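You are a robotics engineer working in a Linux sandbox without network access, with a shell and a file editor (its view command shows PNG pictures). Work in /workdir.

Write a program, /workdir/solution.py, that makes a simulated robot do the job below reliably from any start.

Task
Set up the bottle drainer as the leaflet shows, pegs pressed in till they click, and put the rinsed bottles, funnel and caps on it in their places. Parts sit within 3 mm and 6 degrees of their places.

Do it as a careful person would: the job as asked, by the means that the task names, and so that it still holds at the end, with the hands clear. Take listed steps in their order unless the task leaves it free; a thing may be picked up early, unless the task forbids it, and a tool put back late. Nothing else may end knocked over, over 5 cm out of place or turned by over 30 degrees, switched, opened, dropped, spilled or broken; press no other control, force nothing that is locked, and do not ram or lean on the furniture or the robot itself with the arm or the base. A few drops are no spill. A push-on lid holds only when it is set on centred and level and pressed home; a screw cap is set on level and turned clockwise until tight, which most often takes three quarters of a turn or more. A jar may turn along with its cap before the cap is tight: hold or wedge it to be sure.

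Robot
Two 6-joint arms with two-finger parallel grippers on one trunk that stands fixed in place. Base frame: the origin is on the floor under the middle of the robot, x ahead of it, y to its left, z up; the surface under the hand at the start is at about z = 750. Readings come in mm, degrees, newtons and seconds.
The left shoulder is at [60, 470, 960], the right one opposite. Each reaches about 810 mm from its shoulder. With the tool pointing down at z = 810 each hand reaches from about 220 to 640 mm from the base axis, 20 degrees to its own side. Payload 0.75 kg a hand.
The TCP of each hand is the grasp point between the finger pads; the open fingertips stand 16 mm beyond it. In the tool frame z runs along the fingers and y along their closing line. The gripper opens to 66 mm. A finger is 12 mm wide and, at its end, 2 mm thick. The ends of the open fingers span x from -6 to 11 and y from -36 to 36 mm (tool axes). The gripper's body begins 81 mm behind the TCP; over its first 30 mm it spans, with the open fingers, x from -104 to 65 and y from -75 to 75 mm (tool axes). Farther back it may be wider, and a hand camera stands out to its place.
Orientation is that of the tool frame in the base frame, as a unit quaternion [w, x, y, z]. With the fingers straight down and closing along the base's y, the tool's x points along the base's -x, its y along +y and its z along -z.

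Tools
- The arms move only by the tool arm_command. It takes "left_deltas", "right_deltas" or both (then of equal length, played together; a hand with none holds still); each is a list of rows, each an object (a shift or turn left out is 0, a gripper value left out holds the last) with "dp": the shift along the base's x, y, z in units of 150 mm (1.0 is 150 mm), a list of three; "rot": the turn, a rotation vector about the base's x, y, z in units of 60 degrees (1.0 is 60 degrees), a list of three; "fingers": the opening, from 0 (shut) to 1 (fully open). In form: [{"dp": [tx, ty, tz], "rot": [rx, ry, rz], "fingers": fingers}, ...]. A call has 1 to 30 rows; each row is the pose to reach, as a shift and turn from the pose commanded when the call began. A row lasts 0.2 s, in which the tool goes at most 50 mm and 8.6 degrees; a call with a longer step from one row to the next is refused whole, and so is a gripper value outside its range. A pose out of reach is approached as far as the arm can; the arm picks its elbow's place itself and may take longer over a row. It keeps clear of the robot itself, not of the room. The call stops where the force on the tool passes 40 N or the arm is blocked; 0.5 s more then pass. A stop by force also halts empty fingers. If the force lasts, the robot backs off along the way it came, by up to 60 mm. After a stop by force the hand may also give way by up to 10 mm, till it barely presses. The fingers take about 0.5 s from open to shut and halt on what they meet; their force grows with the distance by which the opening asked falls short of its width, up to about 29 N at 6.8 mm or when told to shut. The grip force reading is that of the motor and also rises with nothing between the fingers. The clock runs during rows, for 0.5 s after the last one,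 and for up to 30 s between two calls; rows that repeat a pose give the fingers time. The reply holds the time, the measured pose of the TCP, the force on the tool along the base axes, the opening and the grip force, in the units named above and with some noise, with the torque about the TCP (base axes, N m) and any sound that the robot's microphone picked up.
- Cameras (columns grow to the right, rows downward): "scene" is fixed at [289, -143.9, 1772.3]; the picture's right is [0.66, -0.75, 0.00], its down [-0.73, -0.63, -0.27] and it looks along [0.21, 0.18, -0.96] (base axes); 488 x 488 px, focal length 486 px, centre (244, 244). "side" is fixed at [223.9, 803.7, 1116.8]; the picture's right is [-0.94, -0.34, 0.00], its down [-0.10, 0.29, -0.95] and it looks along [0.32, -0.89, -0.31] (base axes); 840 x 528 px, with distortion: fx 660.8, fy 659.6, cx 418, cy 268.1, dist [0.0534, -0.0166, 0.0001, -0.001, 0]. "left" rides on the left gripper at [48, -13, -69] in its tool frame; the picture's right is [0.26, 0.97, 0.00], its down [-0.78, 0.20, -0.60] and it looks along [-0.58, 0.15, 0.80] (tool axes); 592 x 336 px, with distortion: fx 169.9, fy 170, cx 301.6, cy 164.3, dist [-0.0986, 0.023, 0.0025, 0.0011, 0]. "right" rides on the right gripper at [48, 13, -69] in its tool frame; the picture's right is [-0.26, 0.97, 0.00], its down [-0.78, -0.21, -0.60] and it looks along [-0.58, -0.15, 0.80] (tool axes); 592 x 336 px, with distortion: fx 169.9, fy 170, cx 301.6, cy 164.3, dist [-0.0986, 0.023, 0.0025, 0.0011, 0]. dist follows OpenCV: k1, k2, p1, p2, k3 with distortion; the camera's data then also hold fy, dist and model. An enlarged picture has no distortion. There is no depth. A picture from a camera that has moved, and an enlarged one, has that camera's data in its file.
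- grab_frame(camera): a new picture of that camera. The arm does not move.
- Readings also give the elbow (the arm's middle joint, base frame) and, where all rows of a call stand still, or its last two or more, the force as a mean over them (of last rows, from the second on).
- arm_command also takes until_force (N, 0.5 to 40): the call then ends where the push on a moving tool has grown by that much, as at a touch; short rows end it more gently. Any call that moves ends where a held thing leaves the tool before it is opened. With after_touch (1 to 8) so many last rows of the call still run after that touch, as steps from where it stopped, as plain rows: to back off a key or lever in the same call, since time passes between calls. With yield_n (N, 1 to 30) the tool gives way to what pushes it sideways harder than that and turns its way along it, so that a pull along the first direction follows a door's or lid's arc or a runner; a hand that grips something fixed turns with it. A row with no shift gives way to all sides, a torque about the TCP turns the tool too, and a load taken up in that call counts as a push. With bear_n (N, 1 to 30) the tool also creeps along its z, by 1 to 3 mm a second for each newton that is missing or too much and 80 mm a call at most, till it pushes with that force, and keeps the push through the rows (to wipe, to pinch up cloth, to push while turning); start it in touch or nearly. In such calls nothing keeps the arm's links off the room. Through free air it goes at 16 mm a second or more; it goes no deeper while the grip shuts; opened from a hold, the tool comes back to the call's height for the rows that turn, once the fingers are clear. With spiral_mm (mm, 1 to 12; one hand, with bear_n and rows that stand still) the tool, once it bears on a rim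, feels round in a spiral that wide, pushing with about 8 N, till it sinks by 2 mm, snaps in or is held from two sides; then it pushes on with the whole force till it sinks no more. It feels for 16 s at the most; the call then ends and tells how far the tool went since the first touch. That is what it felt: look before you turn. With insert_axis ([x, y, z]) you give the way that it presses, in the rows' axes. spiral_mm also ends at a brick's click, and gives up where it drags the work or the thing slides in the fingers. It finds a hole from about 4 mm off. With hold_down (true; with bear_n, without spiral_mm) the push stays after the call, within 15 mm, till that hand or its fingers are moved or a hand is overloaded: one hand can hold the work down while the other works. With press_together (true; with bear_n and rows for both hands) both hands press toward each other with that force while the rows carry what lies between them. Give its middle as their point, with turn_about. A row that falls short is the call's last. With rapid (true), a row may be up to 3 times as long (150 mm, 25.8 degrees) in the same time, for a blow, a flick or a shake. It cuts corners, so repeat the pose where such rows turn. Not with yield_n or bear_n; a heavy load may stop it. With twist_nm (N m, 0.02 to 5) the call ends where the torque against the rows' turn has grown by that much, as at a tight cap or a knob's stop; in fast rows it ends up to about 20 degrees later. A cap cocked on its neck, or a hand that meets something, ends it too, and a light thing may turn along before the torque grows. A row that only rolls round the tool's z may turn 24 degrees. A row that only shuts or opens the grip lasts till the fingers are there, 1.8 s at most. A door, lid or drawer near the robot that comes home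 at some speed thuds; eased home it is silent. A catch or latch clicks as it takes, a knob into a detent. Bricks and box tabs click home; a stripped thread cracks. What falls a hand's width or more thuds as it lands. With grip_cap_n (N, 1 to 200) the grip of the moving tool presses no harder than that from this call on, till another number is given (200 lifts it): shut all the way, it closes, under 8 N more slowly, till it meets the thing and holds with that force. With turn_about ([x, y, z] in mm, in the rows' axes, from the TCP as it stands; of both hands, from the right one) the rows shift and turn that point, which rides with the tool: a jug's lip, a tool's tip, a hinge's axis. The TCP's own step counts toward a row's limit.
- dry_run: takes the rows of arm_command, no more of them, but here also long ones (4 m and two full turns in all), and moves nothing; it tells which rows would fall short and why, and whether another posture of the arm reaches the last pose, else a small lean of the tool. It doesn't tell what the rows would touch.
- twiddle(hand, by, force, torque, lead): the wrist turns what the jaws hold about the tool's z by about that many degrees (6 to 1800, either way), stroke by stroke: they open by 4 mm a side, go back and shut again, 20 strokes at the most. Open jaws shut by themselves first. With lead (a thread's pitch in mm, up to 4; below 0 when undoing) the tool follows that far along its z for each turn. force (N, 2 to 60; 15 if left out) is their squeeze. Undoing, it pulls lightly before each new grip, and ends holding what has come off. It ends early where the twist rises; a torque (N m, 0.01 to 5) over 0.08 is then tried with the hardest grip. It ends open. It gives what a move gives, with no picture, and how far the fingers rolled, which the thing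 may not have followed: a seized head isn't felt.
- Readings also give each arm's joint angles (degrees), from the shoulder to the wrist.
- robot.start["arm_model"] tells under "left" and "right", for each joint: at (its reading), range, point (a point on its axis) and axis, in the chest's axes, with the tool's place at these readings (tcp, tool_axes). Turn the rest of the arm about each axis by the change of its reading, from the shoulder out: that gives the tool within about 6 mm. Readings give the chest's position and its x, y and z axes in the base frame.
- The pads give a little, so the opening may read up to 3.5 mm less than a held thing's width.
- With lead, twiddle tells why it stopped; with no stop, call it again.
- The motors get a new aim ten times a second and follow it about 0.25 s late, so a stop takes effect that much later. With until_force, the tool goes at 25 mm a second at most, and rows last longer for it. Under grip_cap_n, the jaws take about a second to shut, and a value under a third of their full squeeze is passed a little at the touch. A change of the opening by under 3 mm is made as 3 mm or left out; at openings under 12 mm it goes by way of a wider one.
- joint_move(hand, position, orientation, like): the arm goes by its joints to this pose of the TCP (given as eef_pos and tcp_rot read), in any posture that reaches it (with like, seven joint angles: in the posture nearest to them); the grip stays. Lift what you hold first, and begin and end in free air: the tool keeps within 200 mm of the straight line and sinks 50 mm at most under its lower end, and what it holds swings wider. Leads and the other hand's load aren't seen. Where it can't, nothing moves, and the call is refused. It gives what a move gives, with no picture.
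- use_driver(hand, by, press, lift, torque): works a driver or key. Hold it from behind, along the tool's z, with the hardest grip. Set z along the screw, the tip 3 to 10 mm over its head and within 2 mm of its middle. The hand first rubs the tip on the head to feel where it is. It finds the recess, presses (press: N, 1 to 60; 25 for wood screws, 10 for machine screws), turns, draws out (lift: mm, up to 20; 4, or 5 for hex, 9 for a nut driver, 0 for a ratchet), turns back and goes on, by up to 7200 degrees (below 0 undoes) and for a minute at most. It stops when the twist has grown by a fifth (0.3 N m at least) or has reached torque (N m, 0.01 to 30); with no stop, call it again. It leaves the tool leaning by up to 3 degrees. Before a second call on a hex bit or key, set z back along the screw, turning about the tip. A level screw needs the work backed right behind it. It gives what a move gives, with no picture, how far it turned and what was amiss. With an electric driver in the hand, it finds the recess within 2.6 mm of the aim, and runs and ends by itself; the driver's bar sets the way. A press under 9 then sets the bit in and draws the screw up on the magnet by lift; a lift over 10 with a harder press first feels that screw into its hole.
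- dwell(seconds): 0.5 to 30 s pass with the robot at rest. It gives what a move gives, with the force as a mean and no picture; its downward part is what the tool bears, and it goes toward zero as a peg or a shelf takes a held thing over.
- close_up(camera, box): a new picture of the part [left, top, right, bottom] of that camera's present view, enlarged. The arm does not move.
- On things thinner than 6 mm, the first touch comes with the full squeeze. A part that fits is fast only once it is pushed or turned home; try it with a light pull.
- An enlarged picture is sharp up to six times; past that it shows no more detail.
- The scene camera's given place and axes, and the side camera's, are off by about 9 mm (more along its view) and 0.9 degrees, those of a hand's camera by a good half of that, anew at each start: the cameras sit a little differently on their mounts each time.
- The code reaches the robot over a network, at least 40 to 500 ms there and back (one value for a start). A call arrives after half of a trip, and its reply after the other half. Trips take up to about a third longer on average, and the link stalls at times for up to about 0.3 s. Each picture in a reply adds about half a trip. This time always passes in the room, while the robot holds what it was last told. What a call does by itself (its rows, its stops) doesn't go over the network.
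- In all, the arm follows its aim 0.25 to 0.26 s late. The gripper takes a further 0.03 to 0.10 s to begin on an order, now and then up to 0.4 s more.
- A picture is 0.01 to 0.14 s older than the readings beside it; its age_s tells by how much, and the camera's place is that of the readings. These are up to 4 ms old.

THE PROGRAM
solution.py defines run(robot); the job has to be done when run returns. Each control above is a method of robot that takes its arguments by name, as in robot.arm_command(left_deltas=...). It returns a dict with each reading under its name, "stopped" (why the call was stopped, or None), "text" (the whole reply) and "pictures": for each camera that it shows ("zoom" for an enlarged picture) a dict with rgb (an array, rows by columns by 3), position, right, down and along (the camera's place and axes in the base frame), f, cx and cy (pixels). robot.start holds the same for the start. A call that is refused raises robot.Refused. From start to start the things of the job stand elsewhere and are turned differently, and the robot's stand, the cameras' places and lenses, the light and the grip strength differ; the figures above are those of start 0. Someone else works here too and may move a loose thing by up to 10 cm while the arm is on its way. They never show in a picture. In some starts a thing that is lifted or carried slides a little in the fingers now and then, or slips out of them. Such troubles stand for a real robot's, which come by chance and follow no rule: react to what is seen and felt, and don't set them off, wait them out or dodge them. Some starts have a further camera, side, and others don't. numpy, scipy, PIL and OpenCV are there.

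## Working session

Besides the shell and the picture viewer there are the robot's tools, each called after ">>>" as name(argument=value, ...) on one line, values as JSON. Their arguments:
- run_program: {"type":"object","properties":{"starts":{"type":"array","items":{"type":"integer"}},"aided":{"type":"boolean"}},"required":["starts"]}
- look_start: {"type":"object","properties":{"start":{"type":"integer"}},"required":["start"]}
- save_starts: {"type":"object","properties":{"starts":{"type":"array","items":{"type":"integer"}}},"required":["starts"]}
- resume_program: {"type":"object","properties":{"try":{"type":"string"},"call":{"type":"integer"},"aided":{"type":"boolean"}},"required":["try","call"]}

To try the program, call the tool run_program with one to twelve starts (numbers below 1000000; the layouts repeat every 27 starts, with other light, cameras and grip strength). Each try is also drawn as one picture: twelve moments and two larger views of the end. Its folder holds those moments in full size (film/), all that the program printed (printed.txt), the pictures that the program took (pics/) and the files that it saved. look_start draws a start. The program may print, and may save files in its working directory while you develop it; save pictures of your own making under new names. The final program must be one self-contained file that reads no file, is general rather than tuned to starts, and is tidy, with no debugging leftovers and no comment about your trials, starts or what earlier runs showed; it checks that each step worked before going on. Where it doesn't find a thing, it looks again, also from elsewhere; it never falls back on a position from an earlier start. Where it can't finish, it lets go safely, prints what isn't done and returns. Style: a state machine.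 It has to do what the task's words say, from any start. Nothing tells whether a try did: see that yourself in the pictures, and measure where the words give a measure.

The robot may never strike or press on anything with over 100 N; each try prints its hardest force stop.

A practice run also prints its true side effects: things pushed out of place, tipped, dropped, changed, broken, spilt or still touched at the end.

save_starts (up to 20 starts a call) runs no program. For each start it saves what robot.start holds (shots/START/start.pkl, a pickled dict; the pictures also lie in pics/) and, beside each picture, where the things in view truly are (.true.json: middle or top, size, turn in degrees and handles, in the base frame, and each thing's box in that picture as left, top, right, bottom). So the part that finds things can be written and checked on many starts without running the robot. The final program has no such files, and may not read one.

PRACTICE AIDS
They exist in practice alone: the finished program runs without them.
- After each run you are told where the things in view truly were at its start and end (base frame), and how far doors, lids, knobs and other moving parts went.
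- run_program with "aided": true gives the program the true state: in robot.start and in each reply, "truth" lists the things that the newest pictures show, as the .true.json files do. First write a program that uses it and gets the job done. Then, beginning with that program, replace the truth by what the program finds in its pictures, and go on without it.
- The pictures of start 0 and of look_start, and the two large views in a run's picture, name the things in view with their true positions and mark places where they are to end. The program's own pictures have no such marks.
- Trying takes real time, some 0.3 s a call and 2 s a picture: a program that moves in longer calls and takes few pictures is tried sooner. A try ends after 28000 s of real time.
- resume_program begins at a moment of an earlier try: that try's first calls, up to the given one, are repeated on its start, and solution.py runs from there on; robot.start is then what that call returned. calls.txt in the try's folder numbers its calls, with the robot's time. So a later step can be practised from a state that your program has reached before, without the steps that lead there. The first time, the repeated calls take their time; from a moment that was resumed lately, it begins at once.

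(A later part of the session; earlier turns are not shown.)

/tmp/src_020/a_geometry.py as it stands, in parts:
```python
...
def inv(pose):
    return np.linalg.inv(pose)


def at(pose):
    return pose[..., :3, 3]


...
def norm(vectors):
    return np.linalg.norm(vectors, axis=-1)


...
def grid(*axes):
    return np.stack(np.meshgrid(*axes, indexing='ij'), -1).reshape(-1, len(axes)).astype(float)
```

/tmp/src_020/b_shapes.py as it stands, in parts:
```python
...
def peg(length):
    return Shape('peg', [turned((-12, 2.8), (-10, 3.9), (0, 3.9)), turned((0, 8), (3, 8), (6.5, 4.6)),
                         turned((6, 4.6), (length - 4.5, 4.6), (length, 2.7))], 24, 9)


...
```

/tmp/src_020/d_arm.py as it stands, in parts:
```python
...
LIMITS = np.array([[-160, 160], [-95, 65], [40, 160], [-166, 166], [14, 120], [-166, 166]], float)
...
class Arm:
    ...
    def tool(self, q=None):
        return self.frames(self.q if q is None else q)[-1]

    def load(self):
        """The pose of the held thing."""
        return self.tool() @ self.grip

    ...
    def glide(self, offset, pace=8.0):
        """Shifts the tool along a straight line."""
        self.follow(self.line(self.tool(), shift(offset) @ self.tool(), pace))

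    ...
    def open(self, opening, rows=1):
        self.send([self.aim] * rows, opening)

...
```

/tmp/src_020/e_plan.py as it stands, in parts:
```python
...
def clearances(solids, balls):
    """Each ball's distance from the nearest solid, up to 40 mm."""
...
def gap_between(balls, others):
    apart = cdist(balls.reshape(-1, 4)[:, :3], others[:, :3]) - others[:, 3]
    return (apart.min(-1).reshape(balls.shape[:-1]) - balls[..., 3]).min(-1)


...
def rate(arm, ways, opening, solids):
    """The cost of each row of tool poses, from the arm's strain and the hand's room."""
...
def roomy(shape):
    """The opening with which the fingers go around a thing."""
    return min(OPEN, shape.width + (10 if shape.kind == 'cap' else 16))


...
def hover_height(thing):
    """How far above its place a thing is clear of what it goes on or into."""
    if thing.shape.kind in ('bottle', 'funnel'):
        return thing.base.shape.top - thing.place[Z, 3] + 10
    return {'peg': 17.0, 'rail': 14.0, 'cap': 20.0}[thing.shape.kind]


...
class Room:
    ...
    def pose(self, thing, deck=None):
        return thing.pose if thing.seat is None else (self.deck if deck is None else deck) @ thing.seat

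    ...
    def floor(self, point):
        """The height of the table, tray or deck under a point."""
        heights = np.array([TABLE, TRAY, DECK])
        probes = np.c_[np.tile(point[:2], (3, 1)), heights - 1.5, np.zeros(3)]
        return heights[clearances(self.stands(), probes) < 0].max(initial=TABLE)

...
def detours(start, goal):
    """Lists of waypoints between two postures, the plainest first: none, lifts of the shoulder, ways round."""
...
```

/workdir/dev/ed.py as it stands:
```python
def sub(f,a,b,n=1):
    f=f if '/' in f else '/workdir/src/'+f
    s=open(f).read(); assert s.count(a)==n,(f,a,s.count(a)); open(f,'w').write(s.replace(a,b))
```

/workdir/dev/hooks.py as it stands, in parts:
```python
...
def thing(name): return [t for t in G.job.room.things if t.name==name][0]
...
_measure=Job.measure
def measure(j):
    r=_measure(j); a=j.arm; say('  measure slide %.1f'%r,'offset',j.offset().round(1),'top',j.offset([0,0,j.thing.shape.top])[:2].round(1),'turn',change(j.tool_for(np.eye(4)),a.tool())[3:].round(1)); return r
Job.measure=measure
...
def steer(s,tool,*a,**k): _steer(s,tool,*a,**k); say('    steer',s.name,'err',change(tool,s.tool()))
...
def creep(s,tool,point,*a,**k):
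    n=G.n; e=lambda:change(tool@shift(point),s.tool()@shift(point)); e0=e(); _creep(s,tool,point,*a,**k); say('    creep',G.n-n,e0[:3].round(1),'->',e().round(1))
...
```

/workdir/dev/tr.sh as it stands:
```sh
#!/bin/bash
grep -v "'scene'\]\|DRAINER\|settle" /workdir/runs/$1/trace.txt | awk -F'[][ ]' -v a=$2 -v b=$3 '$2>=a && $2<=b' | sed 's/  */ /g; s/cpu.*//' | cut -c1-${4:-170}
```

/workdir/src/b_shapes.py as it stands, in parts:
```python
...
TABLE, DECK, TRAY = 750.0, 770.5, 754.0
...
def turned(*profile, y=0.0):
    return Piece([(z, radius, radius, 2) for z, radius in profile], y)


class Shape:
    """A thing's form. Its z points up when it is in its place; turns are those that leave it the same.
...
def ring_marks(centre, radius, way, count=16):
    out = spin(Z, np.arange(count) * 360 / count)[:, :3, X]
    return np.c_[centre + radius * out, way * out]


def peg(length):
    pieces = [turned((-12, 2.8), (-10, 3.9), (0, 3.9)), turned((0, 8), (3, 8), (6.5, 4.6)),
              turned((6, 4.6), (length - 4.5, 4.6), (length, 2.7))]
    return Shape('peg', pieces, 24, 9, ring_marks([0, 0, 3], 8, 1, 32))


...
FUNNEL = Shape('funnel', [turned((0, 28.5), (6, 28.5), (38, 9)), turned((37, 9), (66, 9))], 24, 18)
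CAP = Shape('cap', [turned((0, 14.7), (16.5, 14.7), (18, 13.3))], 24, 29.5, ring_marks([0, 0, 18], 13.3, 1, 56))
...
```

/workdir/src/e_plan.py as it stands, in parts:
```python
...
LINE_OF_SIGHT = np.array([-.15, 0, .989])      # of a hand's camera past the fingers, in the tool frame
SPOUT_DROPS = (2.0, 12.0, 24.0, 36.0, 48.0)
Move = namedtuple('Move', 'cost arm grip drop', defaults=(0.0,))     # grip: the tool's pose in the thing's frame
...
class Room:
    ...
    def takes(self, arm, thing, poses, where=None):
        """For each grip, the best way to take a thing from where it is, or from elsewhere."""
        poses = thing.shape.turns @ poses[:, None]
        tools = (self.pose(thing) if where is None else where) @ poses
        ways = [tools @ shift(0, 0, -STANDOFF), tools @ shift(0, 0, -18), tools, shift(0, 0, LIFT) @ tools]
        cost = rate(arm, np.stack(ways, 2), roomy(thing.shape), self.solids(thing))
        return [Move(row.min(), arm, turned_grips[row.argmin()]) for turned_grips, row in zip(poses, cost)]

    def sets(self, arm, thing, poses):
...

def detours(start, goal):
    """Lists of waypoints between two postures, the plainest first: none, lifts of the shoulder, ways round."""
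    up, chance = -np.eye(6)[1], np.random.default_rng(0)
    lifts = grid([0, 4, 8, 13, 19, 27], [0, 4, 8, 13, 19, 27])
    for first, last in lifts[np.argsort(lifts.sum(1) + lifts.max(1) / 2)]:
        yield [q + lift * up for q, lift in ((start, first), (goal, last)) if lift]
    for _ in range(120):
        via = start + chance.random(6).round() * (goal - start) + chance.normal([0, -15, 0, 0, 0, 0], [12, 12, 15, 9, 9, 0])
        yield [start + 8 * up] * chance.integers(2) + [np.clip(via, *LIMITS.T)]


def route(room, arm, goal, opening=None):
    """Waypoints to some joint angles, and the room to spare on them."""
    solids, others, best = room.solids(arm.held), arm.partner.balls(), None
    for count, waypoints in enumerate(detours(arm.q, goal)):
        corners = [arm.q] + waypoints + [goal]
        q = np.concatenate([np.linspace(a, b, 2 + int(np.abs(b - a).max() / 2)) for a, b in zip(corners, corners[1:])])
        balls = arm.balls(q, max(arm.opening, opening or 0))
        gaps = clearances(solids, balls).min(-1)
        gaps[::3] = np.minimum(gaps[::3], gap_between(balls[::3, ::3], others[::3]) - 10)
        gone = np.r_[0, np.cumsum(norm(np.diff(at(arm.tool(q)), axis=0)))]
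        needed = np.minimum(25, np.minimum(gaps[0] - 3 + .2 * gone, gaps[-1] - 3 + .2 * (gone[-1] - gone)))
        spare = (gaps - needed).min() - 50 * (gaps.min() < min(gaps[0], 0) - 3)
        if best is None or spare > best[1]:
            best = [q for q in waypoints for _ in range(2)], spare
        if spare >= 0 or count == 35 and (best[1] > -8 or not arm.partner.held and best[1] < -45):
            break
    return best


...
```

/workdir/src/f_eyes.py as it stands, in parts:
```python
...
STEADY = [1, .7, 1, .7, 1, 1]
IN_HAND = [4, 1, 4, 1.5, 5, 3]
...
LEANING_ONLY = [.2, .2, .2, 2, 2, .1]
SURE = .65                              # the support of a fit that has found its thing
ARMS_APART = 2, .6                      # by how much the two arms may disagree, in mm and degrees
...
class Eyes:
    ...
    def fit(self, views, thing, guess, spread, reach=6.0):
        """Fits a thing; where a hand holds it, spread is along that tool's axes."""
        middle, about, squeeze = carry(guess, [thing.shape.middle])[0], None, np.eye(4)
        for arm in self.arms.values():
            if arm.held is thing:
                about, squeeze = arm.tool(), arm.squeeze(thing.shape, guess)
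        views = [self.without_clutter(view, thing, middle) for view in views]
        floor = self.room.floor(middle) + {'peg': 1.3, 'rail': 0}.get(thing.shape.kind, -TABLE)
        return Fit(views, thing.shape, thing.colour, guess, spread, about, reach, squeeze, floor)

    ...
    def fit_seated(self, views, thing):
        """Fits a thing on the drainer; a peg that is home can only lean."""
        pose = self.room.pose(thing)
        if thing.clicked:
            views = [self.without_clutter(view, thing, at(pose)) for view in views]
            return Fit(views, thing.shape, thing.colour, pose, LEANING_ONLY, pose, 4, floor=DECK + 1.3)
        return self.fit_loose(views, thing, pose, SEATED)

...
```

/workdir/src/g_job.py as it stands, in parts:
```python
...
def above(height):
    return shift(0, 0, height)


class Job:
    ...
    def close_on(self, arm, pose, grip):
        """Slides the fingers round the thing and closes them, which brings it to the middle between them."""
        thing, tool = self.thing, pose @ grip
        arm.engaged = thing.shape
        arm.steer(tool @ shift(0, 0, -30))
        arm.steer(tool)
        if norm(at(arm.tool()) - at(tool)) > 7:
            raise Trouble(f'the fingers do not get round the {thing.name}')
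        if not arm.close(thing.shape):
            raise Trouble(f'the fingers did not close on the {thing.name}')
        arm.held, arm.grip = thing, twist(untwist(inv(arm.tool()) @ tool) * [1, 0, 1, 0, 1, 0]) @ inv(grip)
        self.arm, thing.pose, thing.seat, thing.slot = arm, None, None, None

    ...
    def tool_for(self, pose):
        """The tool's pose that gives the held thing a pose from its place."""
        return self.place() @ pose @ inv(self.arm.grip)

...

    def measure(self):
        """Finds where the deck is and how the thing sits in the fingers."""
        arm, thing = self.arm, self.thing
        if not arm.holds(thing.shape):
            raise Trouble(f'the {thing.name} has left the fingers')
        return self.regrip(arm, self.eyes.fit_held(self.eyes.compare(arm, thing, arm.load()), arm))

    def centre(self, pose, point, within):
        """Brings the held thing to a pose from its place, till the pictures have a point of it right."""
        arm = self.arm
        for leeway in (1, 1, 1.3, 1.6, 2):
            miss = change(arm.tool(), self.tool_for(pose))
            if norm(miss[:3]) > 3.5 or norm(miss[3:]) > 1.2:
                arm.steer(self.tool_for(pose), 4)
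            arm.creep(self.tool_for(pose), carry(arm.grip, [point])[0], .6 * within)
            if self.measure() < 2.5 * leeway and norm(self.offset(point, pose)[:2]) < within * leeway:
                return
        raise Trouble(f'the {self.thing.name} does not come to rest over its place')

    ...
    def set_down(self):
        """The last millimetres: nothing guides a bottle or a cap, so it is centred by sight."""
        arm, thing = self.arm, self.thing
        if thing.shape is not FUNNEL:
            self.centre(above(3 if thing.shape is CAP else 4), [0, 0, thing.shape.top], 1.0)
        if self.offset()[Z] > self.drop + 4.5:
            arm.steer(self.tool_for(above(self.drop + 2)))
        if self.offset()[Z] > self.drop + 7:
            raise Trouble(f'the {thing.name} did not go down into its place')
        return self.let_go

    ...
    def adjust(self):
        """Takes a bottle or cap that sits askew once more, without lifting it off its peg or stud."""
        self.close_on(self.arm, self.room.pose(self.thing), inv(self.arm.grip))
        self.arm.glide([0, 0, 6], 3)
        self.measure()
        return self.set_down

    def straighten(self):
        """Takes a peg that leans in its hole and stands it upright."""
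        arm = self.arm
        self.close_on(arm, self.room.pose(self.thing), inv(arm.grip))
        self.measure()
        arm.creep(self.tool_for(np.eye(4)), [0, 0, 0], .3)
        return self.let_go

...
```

View /workdir/v/log.png

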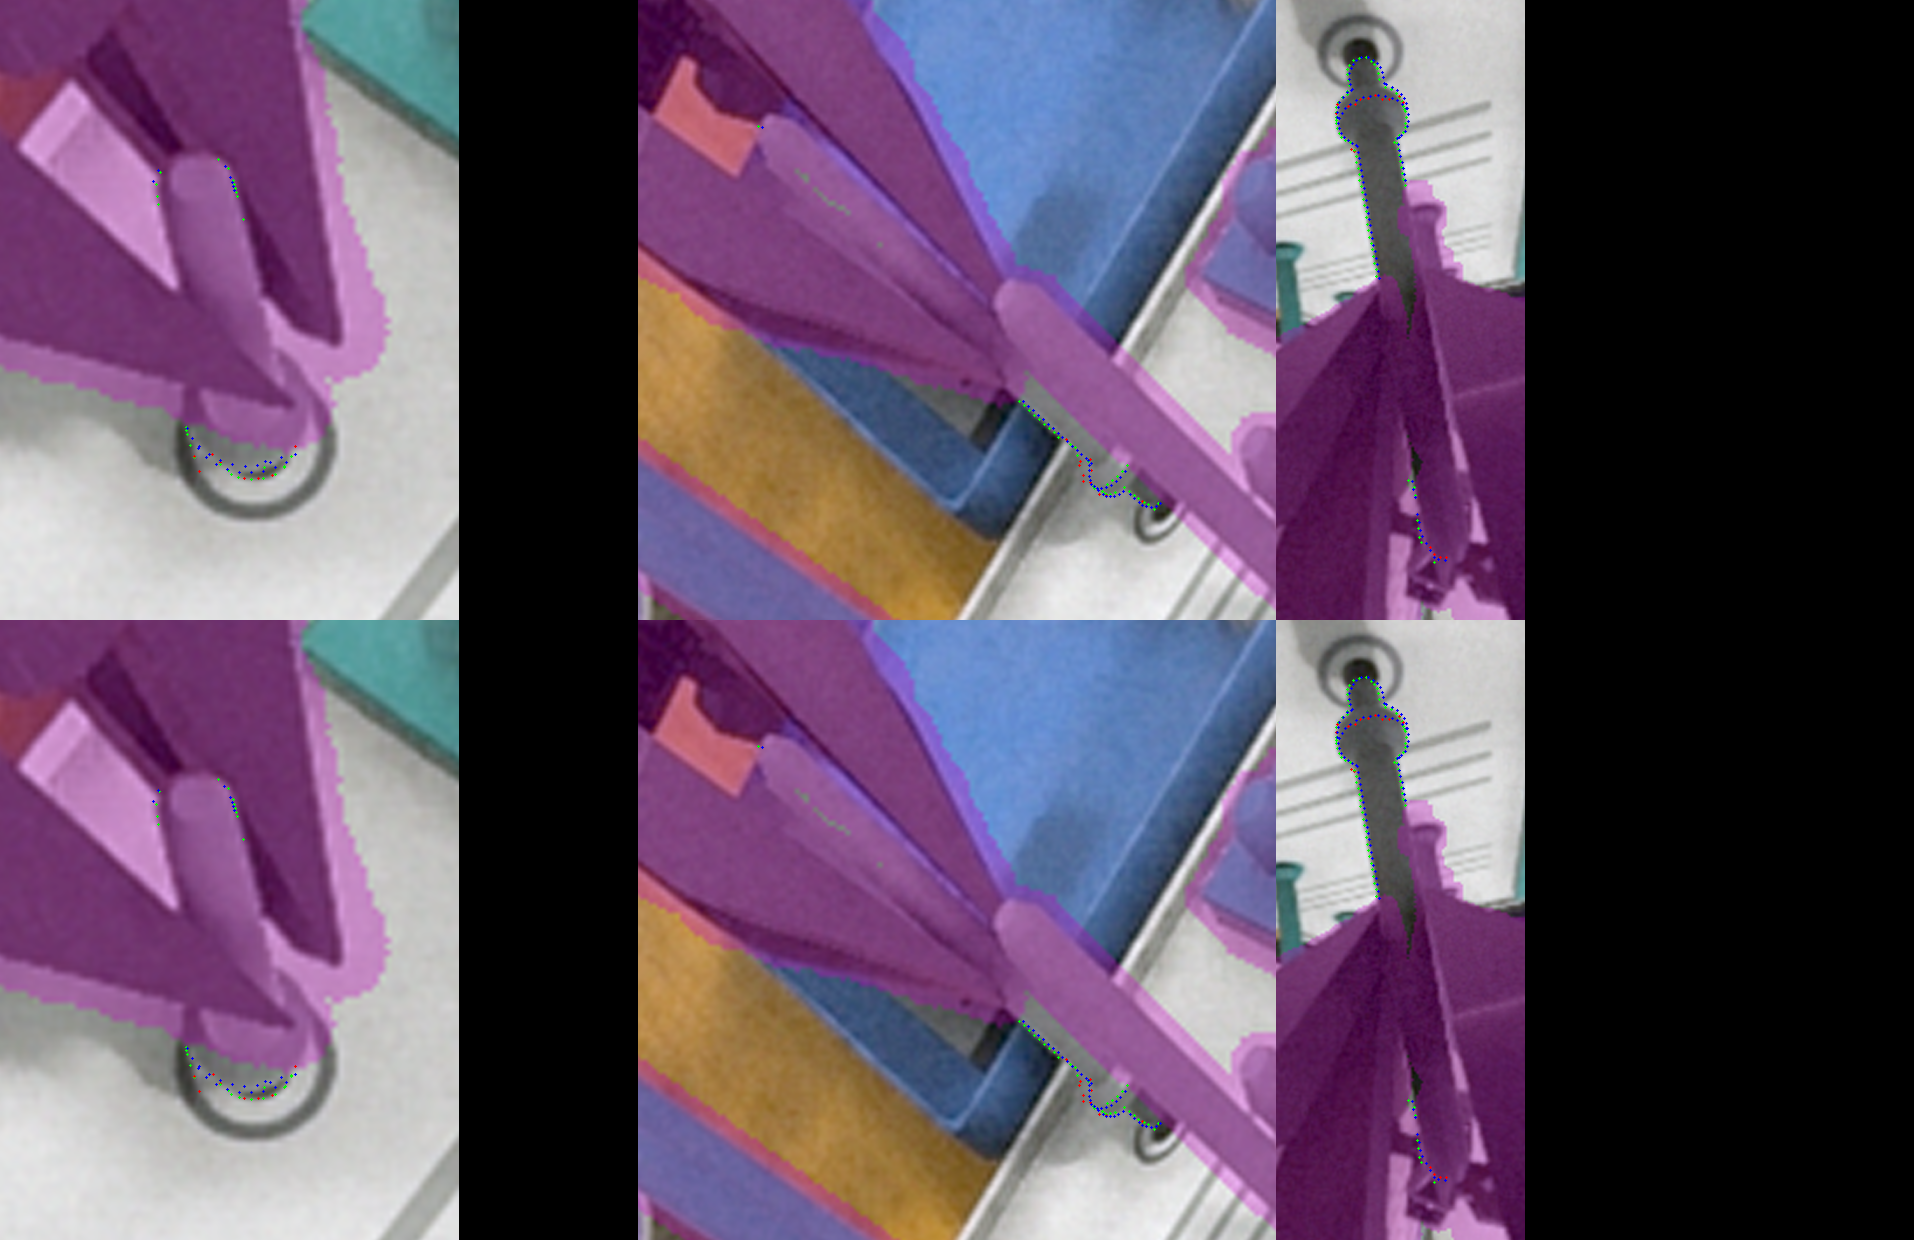

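```bash
cd /workdir/dev; export OMP_NUM_THREADS=1 OPENBLAS_NUM_THREADS=1; cp /tmp/bench.pkl /tmp/bench_marks.pkl; python bench3.py kind=peg state=fetch >/dev/null; cp /tmp/bench.pkl /tmp/bench_marks.pkl; python - <<'E'
from ed import sub
sub('b_shapes.py',''', 24, 9, ring_marks([0, 0, 3], 8, 1, 32))''',', 24, 9)')
E
python bench3.py kind=peg | cut -c1-300 | sed 's/fill [^]]*]//'; python - <<'E'
import pickle,numpy as np
np.set_printoptions(precision=1,suppress=True,linewidth=200)
A={(o['s'],o['k']):o for o in pickle.load(open('/tmp/bench_marks.pkl','rb'))}; B={(o['s'],o['k']):o for o in pickle.load(open('/tmp/bench.pkl','rb'))}
for k in A:
    print(k,A[k]['name'][-9:],A[k]['move'],B[k]['move'],end=' | ')
E
```

```text
peg held          n 95 sup [0.92 0.93 0.97]  move [0.6 1.8 3.6] sd [0.6 0.5 0.4 0.4 0. ] p95 1.4
peg loose         n 30 sup [0.92 0.92 0.97]  move [1.1 1.8 2.6] sd [5.  3.1 0.4 0.  0. ] p95 11.5
peg passed        n  1 sup [0.79 0.79 0.79]  move [1.2 1.2 1.2] sd [0. 0. 0. 0. 0.] p95 0.0
peg seated        n 53 sup [0.89 0.93 0.97]  move [0.9 2.2 2.7] sd [0.5 0.5 0.  0.3 0. ] p95 1.2
short peg held    n 76 sup [0.85 0.88 0.95]  move [0.7 3.7 6.8]
short peg loose   n 32 sup [0.83 0.86 0.9 ]  move [1.5 3.5 3.6]
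short peg seated  n 35 sup [0.88 0.9  0.97]  move [0.5 1.4 1.8]
low: 43:180:left long:0.79 50:321:middle sh:0.83 38:221:right sho:0.85 38:198:middle sh:0.86 43:278:middle sh:0.87 44:305:left shor:0.87 36:649:left shor:0.87 34:237:right sho:0.87 39:784:left shor:0.88 49:272:left shor:0.88 39:949:middle sh:0.88 38:234:right sho:0.88 38:181:left shor:0.88 39:792:le
bad: 44:242:peg loose:11.9 44:221:peg loose:11.9 44:208:peg loose:11.1 36:565:peg loose:8.4 36:578:peg loose:8.3 38:134:peg loose:8.1 36:607:peg loose:7.8 38:155:peg loose:7.7 38:113:peg loose:7.4 43:179:peg loose:6.5 43:231:peg loose:6.3 43:218:peg loose:6.2
cpu 0.16
(50, 113)  long peg [-1.3 -0.3  0.4] [-1.2 -0.5  0.5] | (50, 126)  long peg [-1.2 -0.1  0.4] [-1.  -0.3  0.4] | (50, 139)  long peg [-2.4 -0.9  0.4] [-2.3 -1.1  0.4] | (50, 285) short peg [-1.7  0.1  0.3] [-1.7  0.   0.3] | (50, 321) short peg [-2.1 -0.5  0.3] [-2.  -0.5  0.3] | (50, 344) short peg [-3.2 -1.2  0.3] [-3.2 -1.   0.3] | (44, 208)  long peg [0.6 0.3 0.3] [0.7 0.2 0.4] | (44, 221)  long peg [1.4 0.3 0.6] [1.4 0.2 0.7] | (44, 242)  long peg [ 1.  -0.2  0.6] [ 1.2 -0.4  0.7] | (44, 305) short peg [ 1.6 -0.3  0.5] [1.4 0.  0.5] | (44, 336) short peg [ 1.4 -0.6  0.8] [ 1.2 -0.1  0.7] | (44, 349) short peg [ 1.8 -0.5  0.8] [ 1.9 -0.3  0.8] | (43, 179)  long peg [-1.3  1.6  0.2] [-1.   1.4  0.2] | (43, 218)  long peg [-0.7  0.4  1. ] [-0.7  0.4  1. ] | (43, 231)  long peg [-0.6  0.2  0.9] [-0.5  0.1  1. ] | (43, 265) short peg [-0.5  0.3  1.1] [-0.5  0.3  1.1] | (43, 278) short peg [-0.1 -0.3  1. ] [-0.2 -0.2  1. ] | (43, 291) short peg [-0.8 -1.1  1.3] [-1.  -0.8  1.2] | (41, 113)  long peg [ 0.4  0.6 -0.3] [ 0.7  0.3 -0.2] | (41, 147)  long peg [ 0.9  0.5 -0.2] [ 1.1  0.3 -0.1] | (41, 168)  long peg [ 0.1  0.1 -0.4] [ 0.3 -0.2 -0.3] | (41, 219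) short peg [-1.3 -0.1 -0.6] [-1.2 -0.3 -0.6] | (41, 235) short peg [-2.6 -0.5 -0.4] [-2.7  0.  -0.3] | (41, 251) short peg [-3.4 -1.  -0.8] [-3.4 -1.  -0.7] | (49, 179)  long peg [0.8 0.7 1. ] [0.9 0.6 1.1] | (49, 196)  long peg [0.8 0.3 0.7] [1.  0.2 0.8] | (49, 230)  long peg [1.4 0.4 0.7] [1.6 0.2 0.8] | (49, 272) short peg [ 0.8 -0.6  1. ] [ 0.8 -0.6  1. ] | (49, 295) short peg [ 0.3 -0.7  0.8] [ 0.3 -0.7  0.8] | (49, 318) short peg [-0.5 -0.3  0.6] [-0.4 -0.3  0.7] | (36, 565)  long peg [ 0.6  1.  -0.1] [ 0.7  0.9 -0. ] | (36, 578)  long peg [1.1 0.9 0. ] [1.2 0.7 0.1] | (36, 607)  long peg [ 1.   1.  -0.3] [ 1.2  0.7 -0.1] | (36, 633) short peg [1.2 1.  0. ] [1.2 1.1 0.1] | (36, 654) short peg [ 1.2  0.7 -0.2] [ 1.3  0.8 -0.2] | (36, 675) short peg [ 1.4  1.  -0.3] [ 1.4  1.  -0.3] | (39, 113)  long peg [-0.6  0.5  0.2] [-0.2  0.1  0.5] | (39, 134)  long peg [-0.7 -0.   0.2] [-0.4 -0.5  0.4] | (39, 155)  long peg [-0.7 -0.2  0.1] [-0.5 -0.5  0.3] | (39, 784) short peg [0.5 1.  0.2] [0.5 1.  0.3] | (39, 797) short peg [0.1 0.9 0.2] [0.1 1.3 0.3] | (39, 873) short peg [-0.6  1.4  0.2] [-0.6  1.9  0.3] | (39, 949) short peg [-0.7  1.5  0. ] [-0.8  2.2  0.2] | (39, 1025) short peg [-0.4  1.2  0.2] [-0.4  1.5  0.3] | (38, 113)  long peg [-1.   0.7  0.7] [-0.9  0.7  0.8] | (38, 134)  long peg [0.5 0.5 0.9] [0.6 0.3 0.9] | (38, 155)  long peg [0.4 0.5 0.8] [0.6 0.2 0.9] | (38, 181) short peg [0.4 0.6 0.6] [0.5 0.6 0.6] | (38, 198) short peg [0.3 0.2 0.7] [0.3 0.2 0.8] | (38, 213) short peg [0.2 0.1 0.6] [ 0.2 -0.   0.6] | (32, 113)  long peg [-0.8 -0.2  0.4] [-0.7 -0.3  0.4] | (32, 126)  long peg [-0.9  0.7  0.4] [-0.8  0.6  0.5] | (32, 147)  long peg [-0.7  0.6  0.3] [-0.6  0.5  0.4] | (32, 787) short peg [-1.   1.   0.2] [-1.   1.   0.2] | (32, 810) short peg [-1.8  0.1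  0.1] [-1.7  0.   0.1] | (32, 849) short peg [-3.3 -1.5  0.5] [-3.3 -1.4  0.4] | (34, 113)  long peg [ 0.8 -0.2 -0.5] [ 1.1 -0.9 -0.3] | (34, 126)  long peg [-0.2 -0.8  0.3] [-0.2 -0.9  0.3] | (34, 151)  long peg [-0.5 -0.8 -0. ] [-0.4 -0.9  0. ] | (34, 199) short peg [-1.2 -0.6 -0.3] [-0.7 -1.2 -0. ] | (34, 216) short peg [-1.  -0.6 -0. ] [-1.3 -0.2 -0.1] | (34, 229) short peg [-0.7 -2.1 -0.5] [-0.7 -1.9 -0.5] | 
```

```bash
cd /workdir/dev; ./tr.sh 019_start32 120 195 135 | grep -v "fit#"; ./tr.sh 019_start32 368 425 135 | grep -v "fit#"
```

```text
[120 228] steer right err [-0.41 -0.99 -0.22 -0.04 0.09 0.03]
[122 230] creep 2 [-0.5 -1. -0.2] -> [ 0.3 0.1 0.4 0. -0.1 -0.2]
[125 230] measure slide 0.3 offset [ 0.3 -0. 17.2] top [0. 0.] turn [-0. -0.1 -0.2]
[125 230] == press right long peg right h36 tilt45 head-1 roll0 
[126 233] push 3 offset [0.07 0.21 5.08] F [-2.4, -4.5, 8.4]
[127 235] reply: heard: snap
[127 235] push 12 offset [-1.38 -0.59 -1.19] F [3.2, 3.1, 14.8]
[128 236] == let_go right long peg right h36 tilt45 head-1 roll0 
[130 240] == check right long peg 
[133 240] seated right long peg sup 0.97/321 [-0. -0. 0. 0. -1.9 0. ]
[133 240] seat [-0.02 -0.05 0. 0.02 -1.94 0. ] miss [4.49 1.94]
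[133 240] == straighten right long peg 
[134 242] steer right err [-0.59 -0.58 -1.27 -0.13 0.11 -0.06]
[135 244] steer right err [-0.16 -0.47 0.17 -0.1 0.13 -0.36]
[136 245] gripped right 8.4 N 27.4
[139 245] measure slide 1.3 offset [-1.2 -0.2 0.2] top [-4.5 0.5] turn [-0.3 -1.4 0. ]
[145 252] creep 6 [-2.2 0.1 0.2] -> [ 0.3 0.7 0.2 0.3 -1.8 -0.1]
[145 252] == let_go right long peg right h36 tilt46 head-1 roll0 
[147 256] == check right long peg 
[150 256] seated right long peg sup 0.95/281 [ 0. -0. 0. -0.9 1.1 0. ]
[150 256] seat [ 0. -0.03 0. -0.88 1.07 0.01] miss [3.18 1.39]
[150 256] == straighten right long peg 
[151 258] steer right err [ 2.2 -2.18 1.17 0.07 -0.01 -0.47]
[152 260] steer right err [ 1.68 -1.84 0.71 0.12 0.29 -0.64]
[153 261] gripped right 8.6 N 26.8
[156 261] measure slide 2.8 offset [-1.5 -0. 0.2] top [ 3.3 -1.8] turn [ 0.8 2.1 -0.3]
[162 268] creep 6 [ 0. -0.6 0.1] -> [0.2 0.2 0. 0.5 1.7 0.1]
[162 268] == let_go right long peg right h37 tilt46 head-2 roll0 
[164 272] == check right long peg 
[167 272] seated right long peg sup 0.96/305 [ 0. -0. 0. -0.2 1.7 0. ]
[167 272] seat [ 0.01 -0.04 0.01 -0.18 1.66 0. ] miss [3.85 1.67]
[167 272] == straighten right long peg 
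[168 274] steer right err [-0.52 -0.78 1.09 -0.04 -0.15 -0.01]
[169 276] steer right err [-0.65 0.05 0.68 0.08 -0.02 -0.19]
[170 278] gripped right 8.4 N 26.6
[173 278] measure slide 1.7 offset [-1. -0. 0.] top [4.9 2. ] turn [-0.8 2.6 0.1]
[179 284] creep 6 [ 0.9 0.6 -0.1] -> [ 0.3 0.8 -0.1 -1. 2.3 0.2]
[179 284] == let_go right long peg right h37 tilt47 head-2 roll0 
[181 288] == check right long peg 
[184 288] seated right long peg sup 0.96/294 [ 0. -0. 0. -0.8 1.2 0. ]
[184 288] seat [ 0. -0.04 0. -0.81 1.2 0.01] miss [3.33 1.45]
[184 288] == fetch cap rail 
[184 288] plan cost 0.3 right h26 tilt35 head0 roll0 
[188 298] steer right err [-0.83 0.26 -0.32 0.02 -0.01 -0.11]
[189 300] steer right err [ 0.32 0.54 2.13 0.04 -0.16 0.06]
[190 301] gripped right 12.6 N 27.1
[191 303] reply: stopped in row 4 (right hand): the held thing left the tool; the commanded pose is now the measured one
[193 305] TROUBLE fetch cap rail the right arm was stopped: stopped in row 4 (right hand): the held thing left the tool; the commanded 
[193 305] == recover cap rail right h29 tilt35 head0 roll0 
[194 306] gripped right 0.0 N 21.0
[368 562] measure slide 0.7 offset [-0.3 -0.1 16.8] top [ 0. -0.1] turn [-0. 0.2 0.2]
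[368 562] == press middle short peg right h37 tilt46 head15 roll0 
[369 565] push 3 offset [0.35 0.42 5.19] F [-0.1, -1.5, 8.2]
[370 566] reply: heard: snap
[370 566] push 12 offset [-1.37 -1.05 -0.92] F [0.6, -2.7, 15.6]
[371 568] == let_go middle short peg right h37 tilt46 head15 roll0 
[373 570] == check middle short peg 
[376 570] seated middle short peg sup 0.91/324 [-0. -0. -0. 1. -1. 0.]
[376 570] seat [-0.04 -0. -0.01 0.97 -0.96 0.01] miss [2.31 1.36]
[376 570] == straighten middle short peg 
[377 573] steer right err [ 0.27 -0.31 -0.52 -0.25 0.07 0.09]
[378 574] steer right err [-0.06 -0.64 -0.2 -0.17 0.15 -0.07]
[379 576] gripped right 7.8 N 27.0
[382 576] measure slide 2.5 offset [ 0.4 0.1 -0.5] top [-4. -2.3] turn [ 1.4 -2.7 -0.1]
[388 583] creep 6 [-1.5 -1. -0.4] -> [ 0.6 0.4 -0.4 2.2 -2.8 -0.2]
[388 583] == let_go middle short peg right h37 tilt44 head14 roll0 
[390 586] == check middle short peg 
[393 586] seated middle short peg sup 0.91/328 [ 0. 0.1 0. -0.9 2.2 0. ]
[393 586] seat [ 0.03 0.06 0.02 -0.88 2.24 0.02] miss [4.08 2.41]
[393 586] == straighten middle short peg 
[394 588] steer right err [-0.3 0.3 1.88 0.04 -0.12 0.08]
[395 590] steer right err [ 0.23 0.49 0.35 0. 0.11 -0.37]
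[396 591] gripped right 7.6 N 27.1
[399 591] measure slide 3.5 offset [ 1. 0.6 -0.4] top [0.1 2.2] turn [-1. -0.5 -0.1]
[404 597] creep 5 [ 0.6 1.3 -0.4] -> [ 0.2 0.1 -0.8 -0.9 -0.6 0. ]
[404 597] == let_go middle short peg right h38 tilt41 head15 roll0 
[406 601] == check middle short peg 
[409 601] seated middle short peg sup 0.91/293 [-0. 0. -0. -0.1 1.4 0. ]
[409 601] seat [-0.02 0.04 -0.03 -0.11 1.44 0. ] miss [2.41 1.44]
[409 601] == straighten middle short peg 
[410 603] steer right err [-1.84 -3.44 -3.94 -0.39 0.54 -0.47]
[411 605] steer right err [-1.17 -2.39 -1.6 -0.18 0.54 0.11]
[412 606] gripped right 7.8 N 27.3
[415 606] measure slide 1.7 offset [ 0.3 -0.2 -0.1] top [ 2.6 -2.4] turn [1.4 1.4 0.3]
[421 613] creep 6 [ 1.3 -1.2 -0.2] -> [ 0.4 -0.1 -0.2 0.8 1. 0.5]
[421 613] == let_go middle short peg right h37 tilt41 head13 roll0 
[423 617] == check middle short peg 
```

```bash
cd /workdir/dev; export OMP_NUM_THREADS=1 OPENBLAS_NUM_THREADS=1; python - <<'E'
from ed import sub
sub('b_shapes.py','''    pieces = [turned((-12, 2.8), (-10, 3.9), (0, 3.9)), turned((0, 8), (3, 8), (6.5, 4.6)),
              turned((6, 4.6), (length - 4.5, 4.6), (length, 2.7))]
    return Shape('peg', pieces, 24, 9)
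''','''    return Shape('peg', [turned((-12, 2.8), (-10, 3.9), (0, 3.9)), turned((0, 8), (3, 8), (6.5, 4.6)),
                         turned((6, 4.6), (length - 4.5, 4.6), (length, 2.7))], 24, 9)
''')
sub('f_eyes.py','''        floor = self.room.floor(middle) + {'peg': 1.3, 'rail': 0}.get(thing.shape.kind, -TABLE)
''','''        floor = self.room.floor(middle) + SUNK[thing.shape.kind] if thing.shape.kind in SUNK else 0
''')
sub('f_eyes.py',"floor=DECK + 1.3)","floor=DECK + SUNK['peg'])")
sub('f_eyes.py','''SURE = .65 ''','''SUNK = {'peg': 1.3, 'rail': 0}          # up to what height over its floor a thing's contour does not show
SURE = .65 ''')
sub('g_job.py','''        arm.steer(tool)
        if norm(at(arm.tool()) - at(tool)) > 7:
''','''        arm.steer(tool)
        if at(inv(tool) @ arm.tool())[Z] < -1.5:
            arm.steer(tool)
        if norm(at(arm.tool()) - at(tool)) > 7:
''')
sub('g_job.py','''    def measure(self):''','''    def measure(self, spread=IN_HAND):''')
sub('g_job.py','''arm.load()), arm))''','''arm.load()), arm, spread))''')
sub('g_job.py','''    def centre(self, pose, point, within):''','''    def centre(self, pose, point, within, spread=IN_HAND):''')
sub('g_job.py','''if self.measure() < 2.5 * leeway''','''if self.measure(spread) < 2.5 * leeway''')
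sub('g_job.py','''        if thing.shape is not FUNNEL:
            self.centre(above(3 if thing.shape is CAP else 4), [0, 0, thing.shape.top], 1.0)
''','''        if thing.shape is CAP:
            self.centre(above(3), [0, 0, thing.shape.top], 1.0)
        elif thing.shape is not FUNNEL:
            self.centre(above(4), [0, 0, thing.shape.top], 1.0, STEADY)
''')
sub('g_job.py','''        self.close_on(self.arm, self.room.pose(self.thing), inv(self.arm.grip))
        self.arm.glide([0, 0, 6], 3)
        self.measure()
        return self.set_down
''','''        arm, thing = self.arm, self.thing
        self.close_on(arm, self.room.pose(thing), inv(arm.grip))
        arm.glide([0, 0, 6], 3)
        if thing.shape is not CAP:
            arm.steer(self.tool_for(above(10)), 3)
            arm.steer(self.tool_for(above(hover_height(thing) - 30)))
        self.measure()
        return self.lower
''')
sub('g_job.py','''        """Takes a peg that leans in its hole and stands it upright."""
        arm = self.arm
        self.close_on(arm, self.room.pose(self.thing), inv(arm.grip))
        self.measure()
        arm.creep(self.tool_for(np.eye(4)), [0, 0, 0], .3)
''','''        """Takes a peg that leans in its hole by its tip and stands it upright."""
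        arm, grip = self.arm, inv(self.arm.grip)
        self.close_on(arm, self.room.pose(self.thing), above(self.thing.shape.top - 13 - grip[Z, 3]) @ grip)
        self.measure()
        arm.creep(self.tool_for(np.eye(4)), [0, 0, 0], .5)
''')
sub('e_plan.py','''        """For each grip, the best way to take a thing from where it is, or from elsewhere."""''','''        """For each grip, the best way to take a thing from where it is, or from elsewhere; retries differ."""''')
sub('e_plan.py','''        cost = rate(arm, np.stack(ways, 2), roomy(thing.shape), self.solids(thing))
''','''        cost = rate(arm, np.stack(ways, 2), roomy(thing.shape), self.solids(thing))
        cost += np.random.default_rng(thing.tries).random(cost.shape) * np.clip(thing.tries - 1, 0, 2)
''')
sub('e_plan.py','''def detours(start, goal):
    """Lists of waypoints between two postures, the plainest first: none, lifts of the shoulder, ways round."""
    up, chance = -np.eye(6)[1], np.random.default_rng(0)
    lifts = grid([0, 4, 8, 13, 19, 27], [0, 4, 8, 13, 19, 27])
    for first, last in lifts[np.argsort(lifts.sum(1) + lifts.max(1) / 2)]:
        yield [q + lift * up for q, lift in ((start, first), (goal, last)) if lift]
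    for _ in range(120):
        via = start + chance.random(6).round() * (goal - start) + chance.normal([0, -15, 0, 0, 0, 0], [12, 12, 15, 9, 9, 0])
        yield [start + 8 * up] * chance.integers(2) + [np.clip(via, *LIMITS.T)]


def route(room, arm, goal, opening=None):
    """Waypoints to some joint angles, and the room to spare on them."""
    solids, others, best = room.solids(arm.held), arm.partner.balls(), None
    for count, waypoints in enumerate(detours(arm.q, goal)):
        corners = [arm.q] + waypoints + [goal]
        q = np.concatenate([np.linspace(a, b, 2 + int(np.abs(b - a).max() / 2)) for a, b in zip(corners, corners[1:])])
        balls = arm.balls(q, max(arm.opening, opening or 0))
        gaps = clearances(solids, balls).min(-1)
        gaps[::3] = np.minimum(gaps[::3], gap_between(balls[::3, ::3], others[::3]) - 10)
        gone = np.r_[0, np.cumsum(norm(np.diff(at(arm.tool(q)), axis=0)))]
        needed = np.minimum(25, np.minimum(gaps[0] - 3 + .2 * gone, gaps[-1] - 3 + .2 * (gone[-1] - gone)))
        spare = (gaps - needed).min() - 50 * (gaps.min() < min(gaps[0], 0) - 3)
        if best is None or spare > best[1]:
            best = [q for q in waypoints for _ in range(2)], spare
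        if spare >= 0 or count == 35 and (best[1] > -8 or not arm.partner.held and best[1] < -45):
            break
    return best
''','''def ways_over(start, goal):
    """Lists of waypoints that lift the shoulder at either end, the plainest first."""
    lifts = grid([0, 4, 8, 13, 19, 27], [0, 4, 8, 13, 19, 27])
    for first, last in lifts[np.argsort(lifts.sum(1) + lifts.max(1) / 2)]:
        yield [q + lift * SHOULDER_UP for q, lift in ((start, first), (goal, last)) if lift]


def ways_round(start, goal):
    """Lists of waypoints on which some joints move before the others."""
    chance = np.random.default_rng(0)
    for _ in range(120):
        via = start + chance.integers(2, size=6) * (goal - start) + chance.normal(0, [12, 12, 15, 9, 9, 0])
        yield [start + 8 * SHOULDER_UP] * chance.integers(2) + [np.clip(via + 15 * SHOULDER_UP, *LIMITS.T)]


def route(room, arm, goal, opening=None):
    """Waypoints to some joint angles, and the room to spare on them."""
    solids, others = room.solids(arm.held), arm.partner.balls()

    def spare(waypoints):
        corners = [arm.q] + waypoints + [goal]
        q = np.concatenate([np.linspace(a, b, 2 + int(np.abs(b - a).max() / 2)) for a, b in zip(corners, corners[1:])])
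        balls = arm.balls(q, max(arm.opening, opening or 0))
        gaps = clearances(solids, balls).min(-1)
        gaps[::3] = np.minimum(gaps[::3], gap_between(balls[::3, ::3], others[::3]) - 10)
        gone = np.r_[0, np.cumsum(norm(np.diff(at(arm.tool(q)), axis=0)))]
        needed = np.minimum(25, np.minimum(gaps[0] - 3 + .2 * gone, gaps[-1] - 3 + .2 * (gone[-1] - gone)))
        return (gaps - needed).min() - 50 * (gaps.min() < min(gaps[0], 0) - 3)

    best, most = [], -np.inf
    for ways in (ways_over, ways_round):
        for waypoints in ways(arm.q, goal):
            best, most = max((best, most), (waypoints, spare(waypoints)), key=lambda way: way[1])
            if most >= 0:
                break
        if most > -8 or most < -45 and not arm.partner.held:
            break
    return [q for q in best for _ in range(2)], most
''')
sub('e_plan.py','''SPOUT_DROPS = ''','''SHOULDER_UP = -np.eye(6)[1]
SPOUT_DROPS = ''')
sub('./hooks.py','''def measure(j):
    r=_measure(j);''','''def measure(j,*x):
    r=_measure(j,*x);''')
E
cat sim.py | head -60; (time python sim.py 13) 2>&1 | tail -8 | cut -c1-300
```

```text
"""Kinematic stand-in for the simulator, for logic tests: python sim.py START (runs ../solution.py)"""
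import sys,os,pickle,numpy as np,cv2,time
sys.path.insert(0,'/workdir/dev')
from fake import *
COL=dict(teal=(.25,.6,.61),green=(.33,.56,.29),orange=(.9,.5,.25),pink=(.85,.53,.62),purple=(.51,.37,.65),yellow=(.9,.75,.25),red=(.5,.17,.15),white=(1,1,1),pale=(1,1,1),grey=(.5,.5,.52))
class Refused(Exception): pass
class Sim:
    Refused=Refused
    def __init__(s,start,events=()):
        st=load(start); s.start=st; s.rng=np.random.default_rng(start); s.room=Room(leaflet()); tr=truth(start)
        for k in range(27,2000000,27):
            if len(tr)>=16: break
        fill(s.room,tr); s.t=0; s.n=0; s.events=dict(events)
        f=[t for t in s.room.things if t.name=='funnel'][0].pose
        for t in s.room.things:
            if t.pose is None:
                off={'pink':(-8,149,17),'green':(-8,74,17),'yellow':(-163,149,15.5),'orange':(-163,74,15.5),'purple':(-163,-1,15.5)}.get(t.colour)
                rail=s.room.things[3].pose
                t.pose=f@shift(*off)@spin(Y,-90)@shift(0,0,-t.shape.top/2) if off else max([rail@shift(-66,y,0) for y in(96,48,0,-48,-96)],key=lambda p:min([norm(at(p)-at(o.pose)) for o in s.room.things if o.shape is CAP and o.pose is not None]+[99]))
        s.tray=level(s.room.things[3].pose,TRAY_RIM)@shift(-7,0,0); s.dark=level(f,TRAY_RIM)@shift(-78,75,0); s.holder=level(s.room.things[3].pose,770)@shift(62,0,0)
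        s.arms={h:Arm(s,h) for h in('left','right')}
        for a in s.arms.values(): a.errors=s.rng.normal(size=17)*ARM_FREEDOM*.6; a.cmd=a.shoulder@links(a.q)[-1]
        s.scene=camera_pose(st['pictures']['scene'])@twist(s.rng.normal(size=6)*[4,4,7,.5,.5,.5]); s.clicked=set(); s.deckgrip=None
    def reply(s,stopped=None,text=''):
        r=dict(stopped=stopped,time=s.t,text=text)
        for h,a in s.arms.items():
            T=a.shoulder@links(a.q)[-1]
            r.update({h+'_eef_pos':list(at(T)+s.rng.normal(size=3)*.1),h+'_tcp_rot':list(np.roll(Rotation.from_matrix(T[:3,:3]).as_quat(),1).round(3)),h+'_opening':a.opening,h+'_joint angles':list(np.insert(a.q*[-a.side,1,1,-a.side,1,-a.side],2,0).round(1)),h+'_ft_force':[0,0,0],h+'_wrist_torque':[0,0,0],h+'_finger_force':0})
        return r
    def step(s,a,T,fingers):
        qc=angles(inv(a.shoulder)@T); text=''
        if not np.isfinite(qc).all(): print('SIM out of reach',a.name); return ''
        sg,bd=give(a.q); mid=qc+sg; q=np.clip(a.q,mid-bd*.9,mid+bd*.9); t=a.held
        if t and t.shape.kind in('peg','rail'):
            rel=lambda q: at(inv(s.room.deck@t.place)@a.tool(q)@a.grip)
            if norm(rel(a.q)[:2])<6 and rel(q)[Z]<0:
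                deep=-rel(q)[Z]; q=a.q+(q-a.q)*0; q=a.joints(shift(0,0,-rel(a.q)[Z]+.01)@a.tool())
                if deep>14 and t.shape.kind=='peg' and t.name not in s.clicked: s.clicked.add(t.name); text='heard: snap'; print('SIM click',t.name,rel(q))
        a.q=q
        if s.deckgrip and s.deckgrip[0] is a: s.room.deck=level(a.tool()@s.deckgrip[1],DECK)
        if t: t.pose=a.tool()@a.grip
        if fingers is not None:
            want=fingers*OPEN
            if (t and want>t.shape.width):
                a.held=None
                if not any(b.held is t for b in s.arms.values()): s.land(t)
            if s.deckgrip and s.deckgrip[0] is a and want>10: s.deckgrip=None
            if not a.held and want<a.opening:
                for o in s.room.things:
                    p=at(inv(s.room.pose(o))@a.tool()@shift(1.5,0,6))
                    if norm(p[:2])<7 and 0<p[Z]<o.shape.top+2 and want<o.shape.width<a.opening+1:
                        o.pose,o.seat=s.room.pose(o),None; a.held,a.grip=o,inv(a.tool())@o.pose; print('SIM grasp',o.name,p)
                p=at(inv(s.room.deck)@a.tool()@shift(1.5,0,12))
                if abs(p[X]+93)<6 and abs(p[Y])<100 and p[Z]<5 and want<10: s.deckgrip=(a,inv(a.tool())@s.room.deck)
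            a.opening=a.held.shape.width-1.5 if a.held else 9 if s.deckgrip and s.deckgrip[0] is a else want
        g=clearances(s.room.solids(*[b.held for b in s.arms.values()]),a.balls(load=False,opening=a.opening+3)).min()
        o=gap_between(s.arms['left'].balls(load=False),s.arms['right'].balls(load=False))
        if (g<-1 and not s.deckgrip) or o<2: print('SIM COLLISION',a.name,s.n,round(g,1),round(o,1),at(a.tool()))
        return text
    def land(s,t):
  File "/workdir/solution.py", line 1893, in call
    G.n+=1; r=getattr(s.r,name)(**kw); G.t=r.get('time',G.t)
              ~~~~~~~^^^^^^^^^^
AttributeError: 'Sim' object has no attribute 'dwell'

real	0m1.752s
user	0m0.904s
sys	0m0.191s
```

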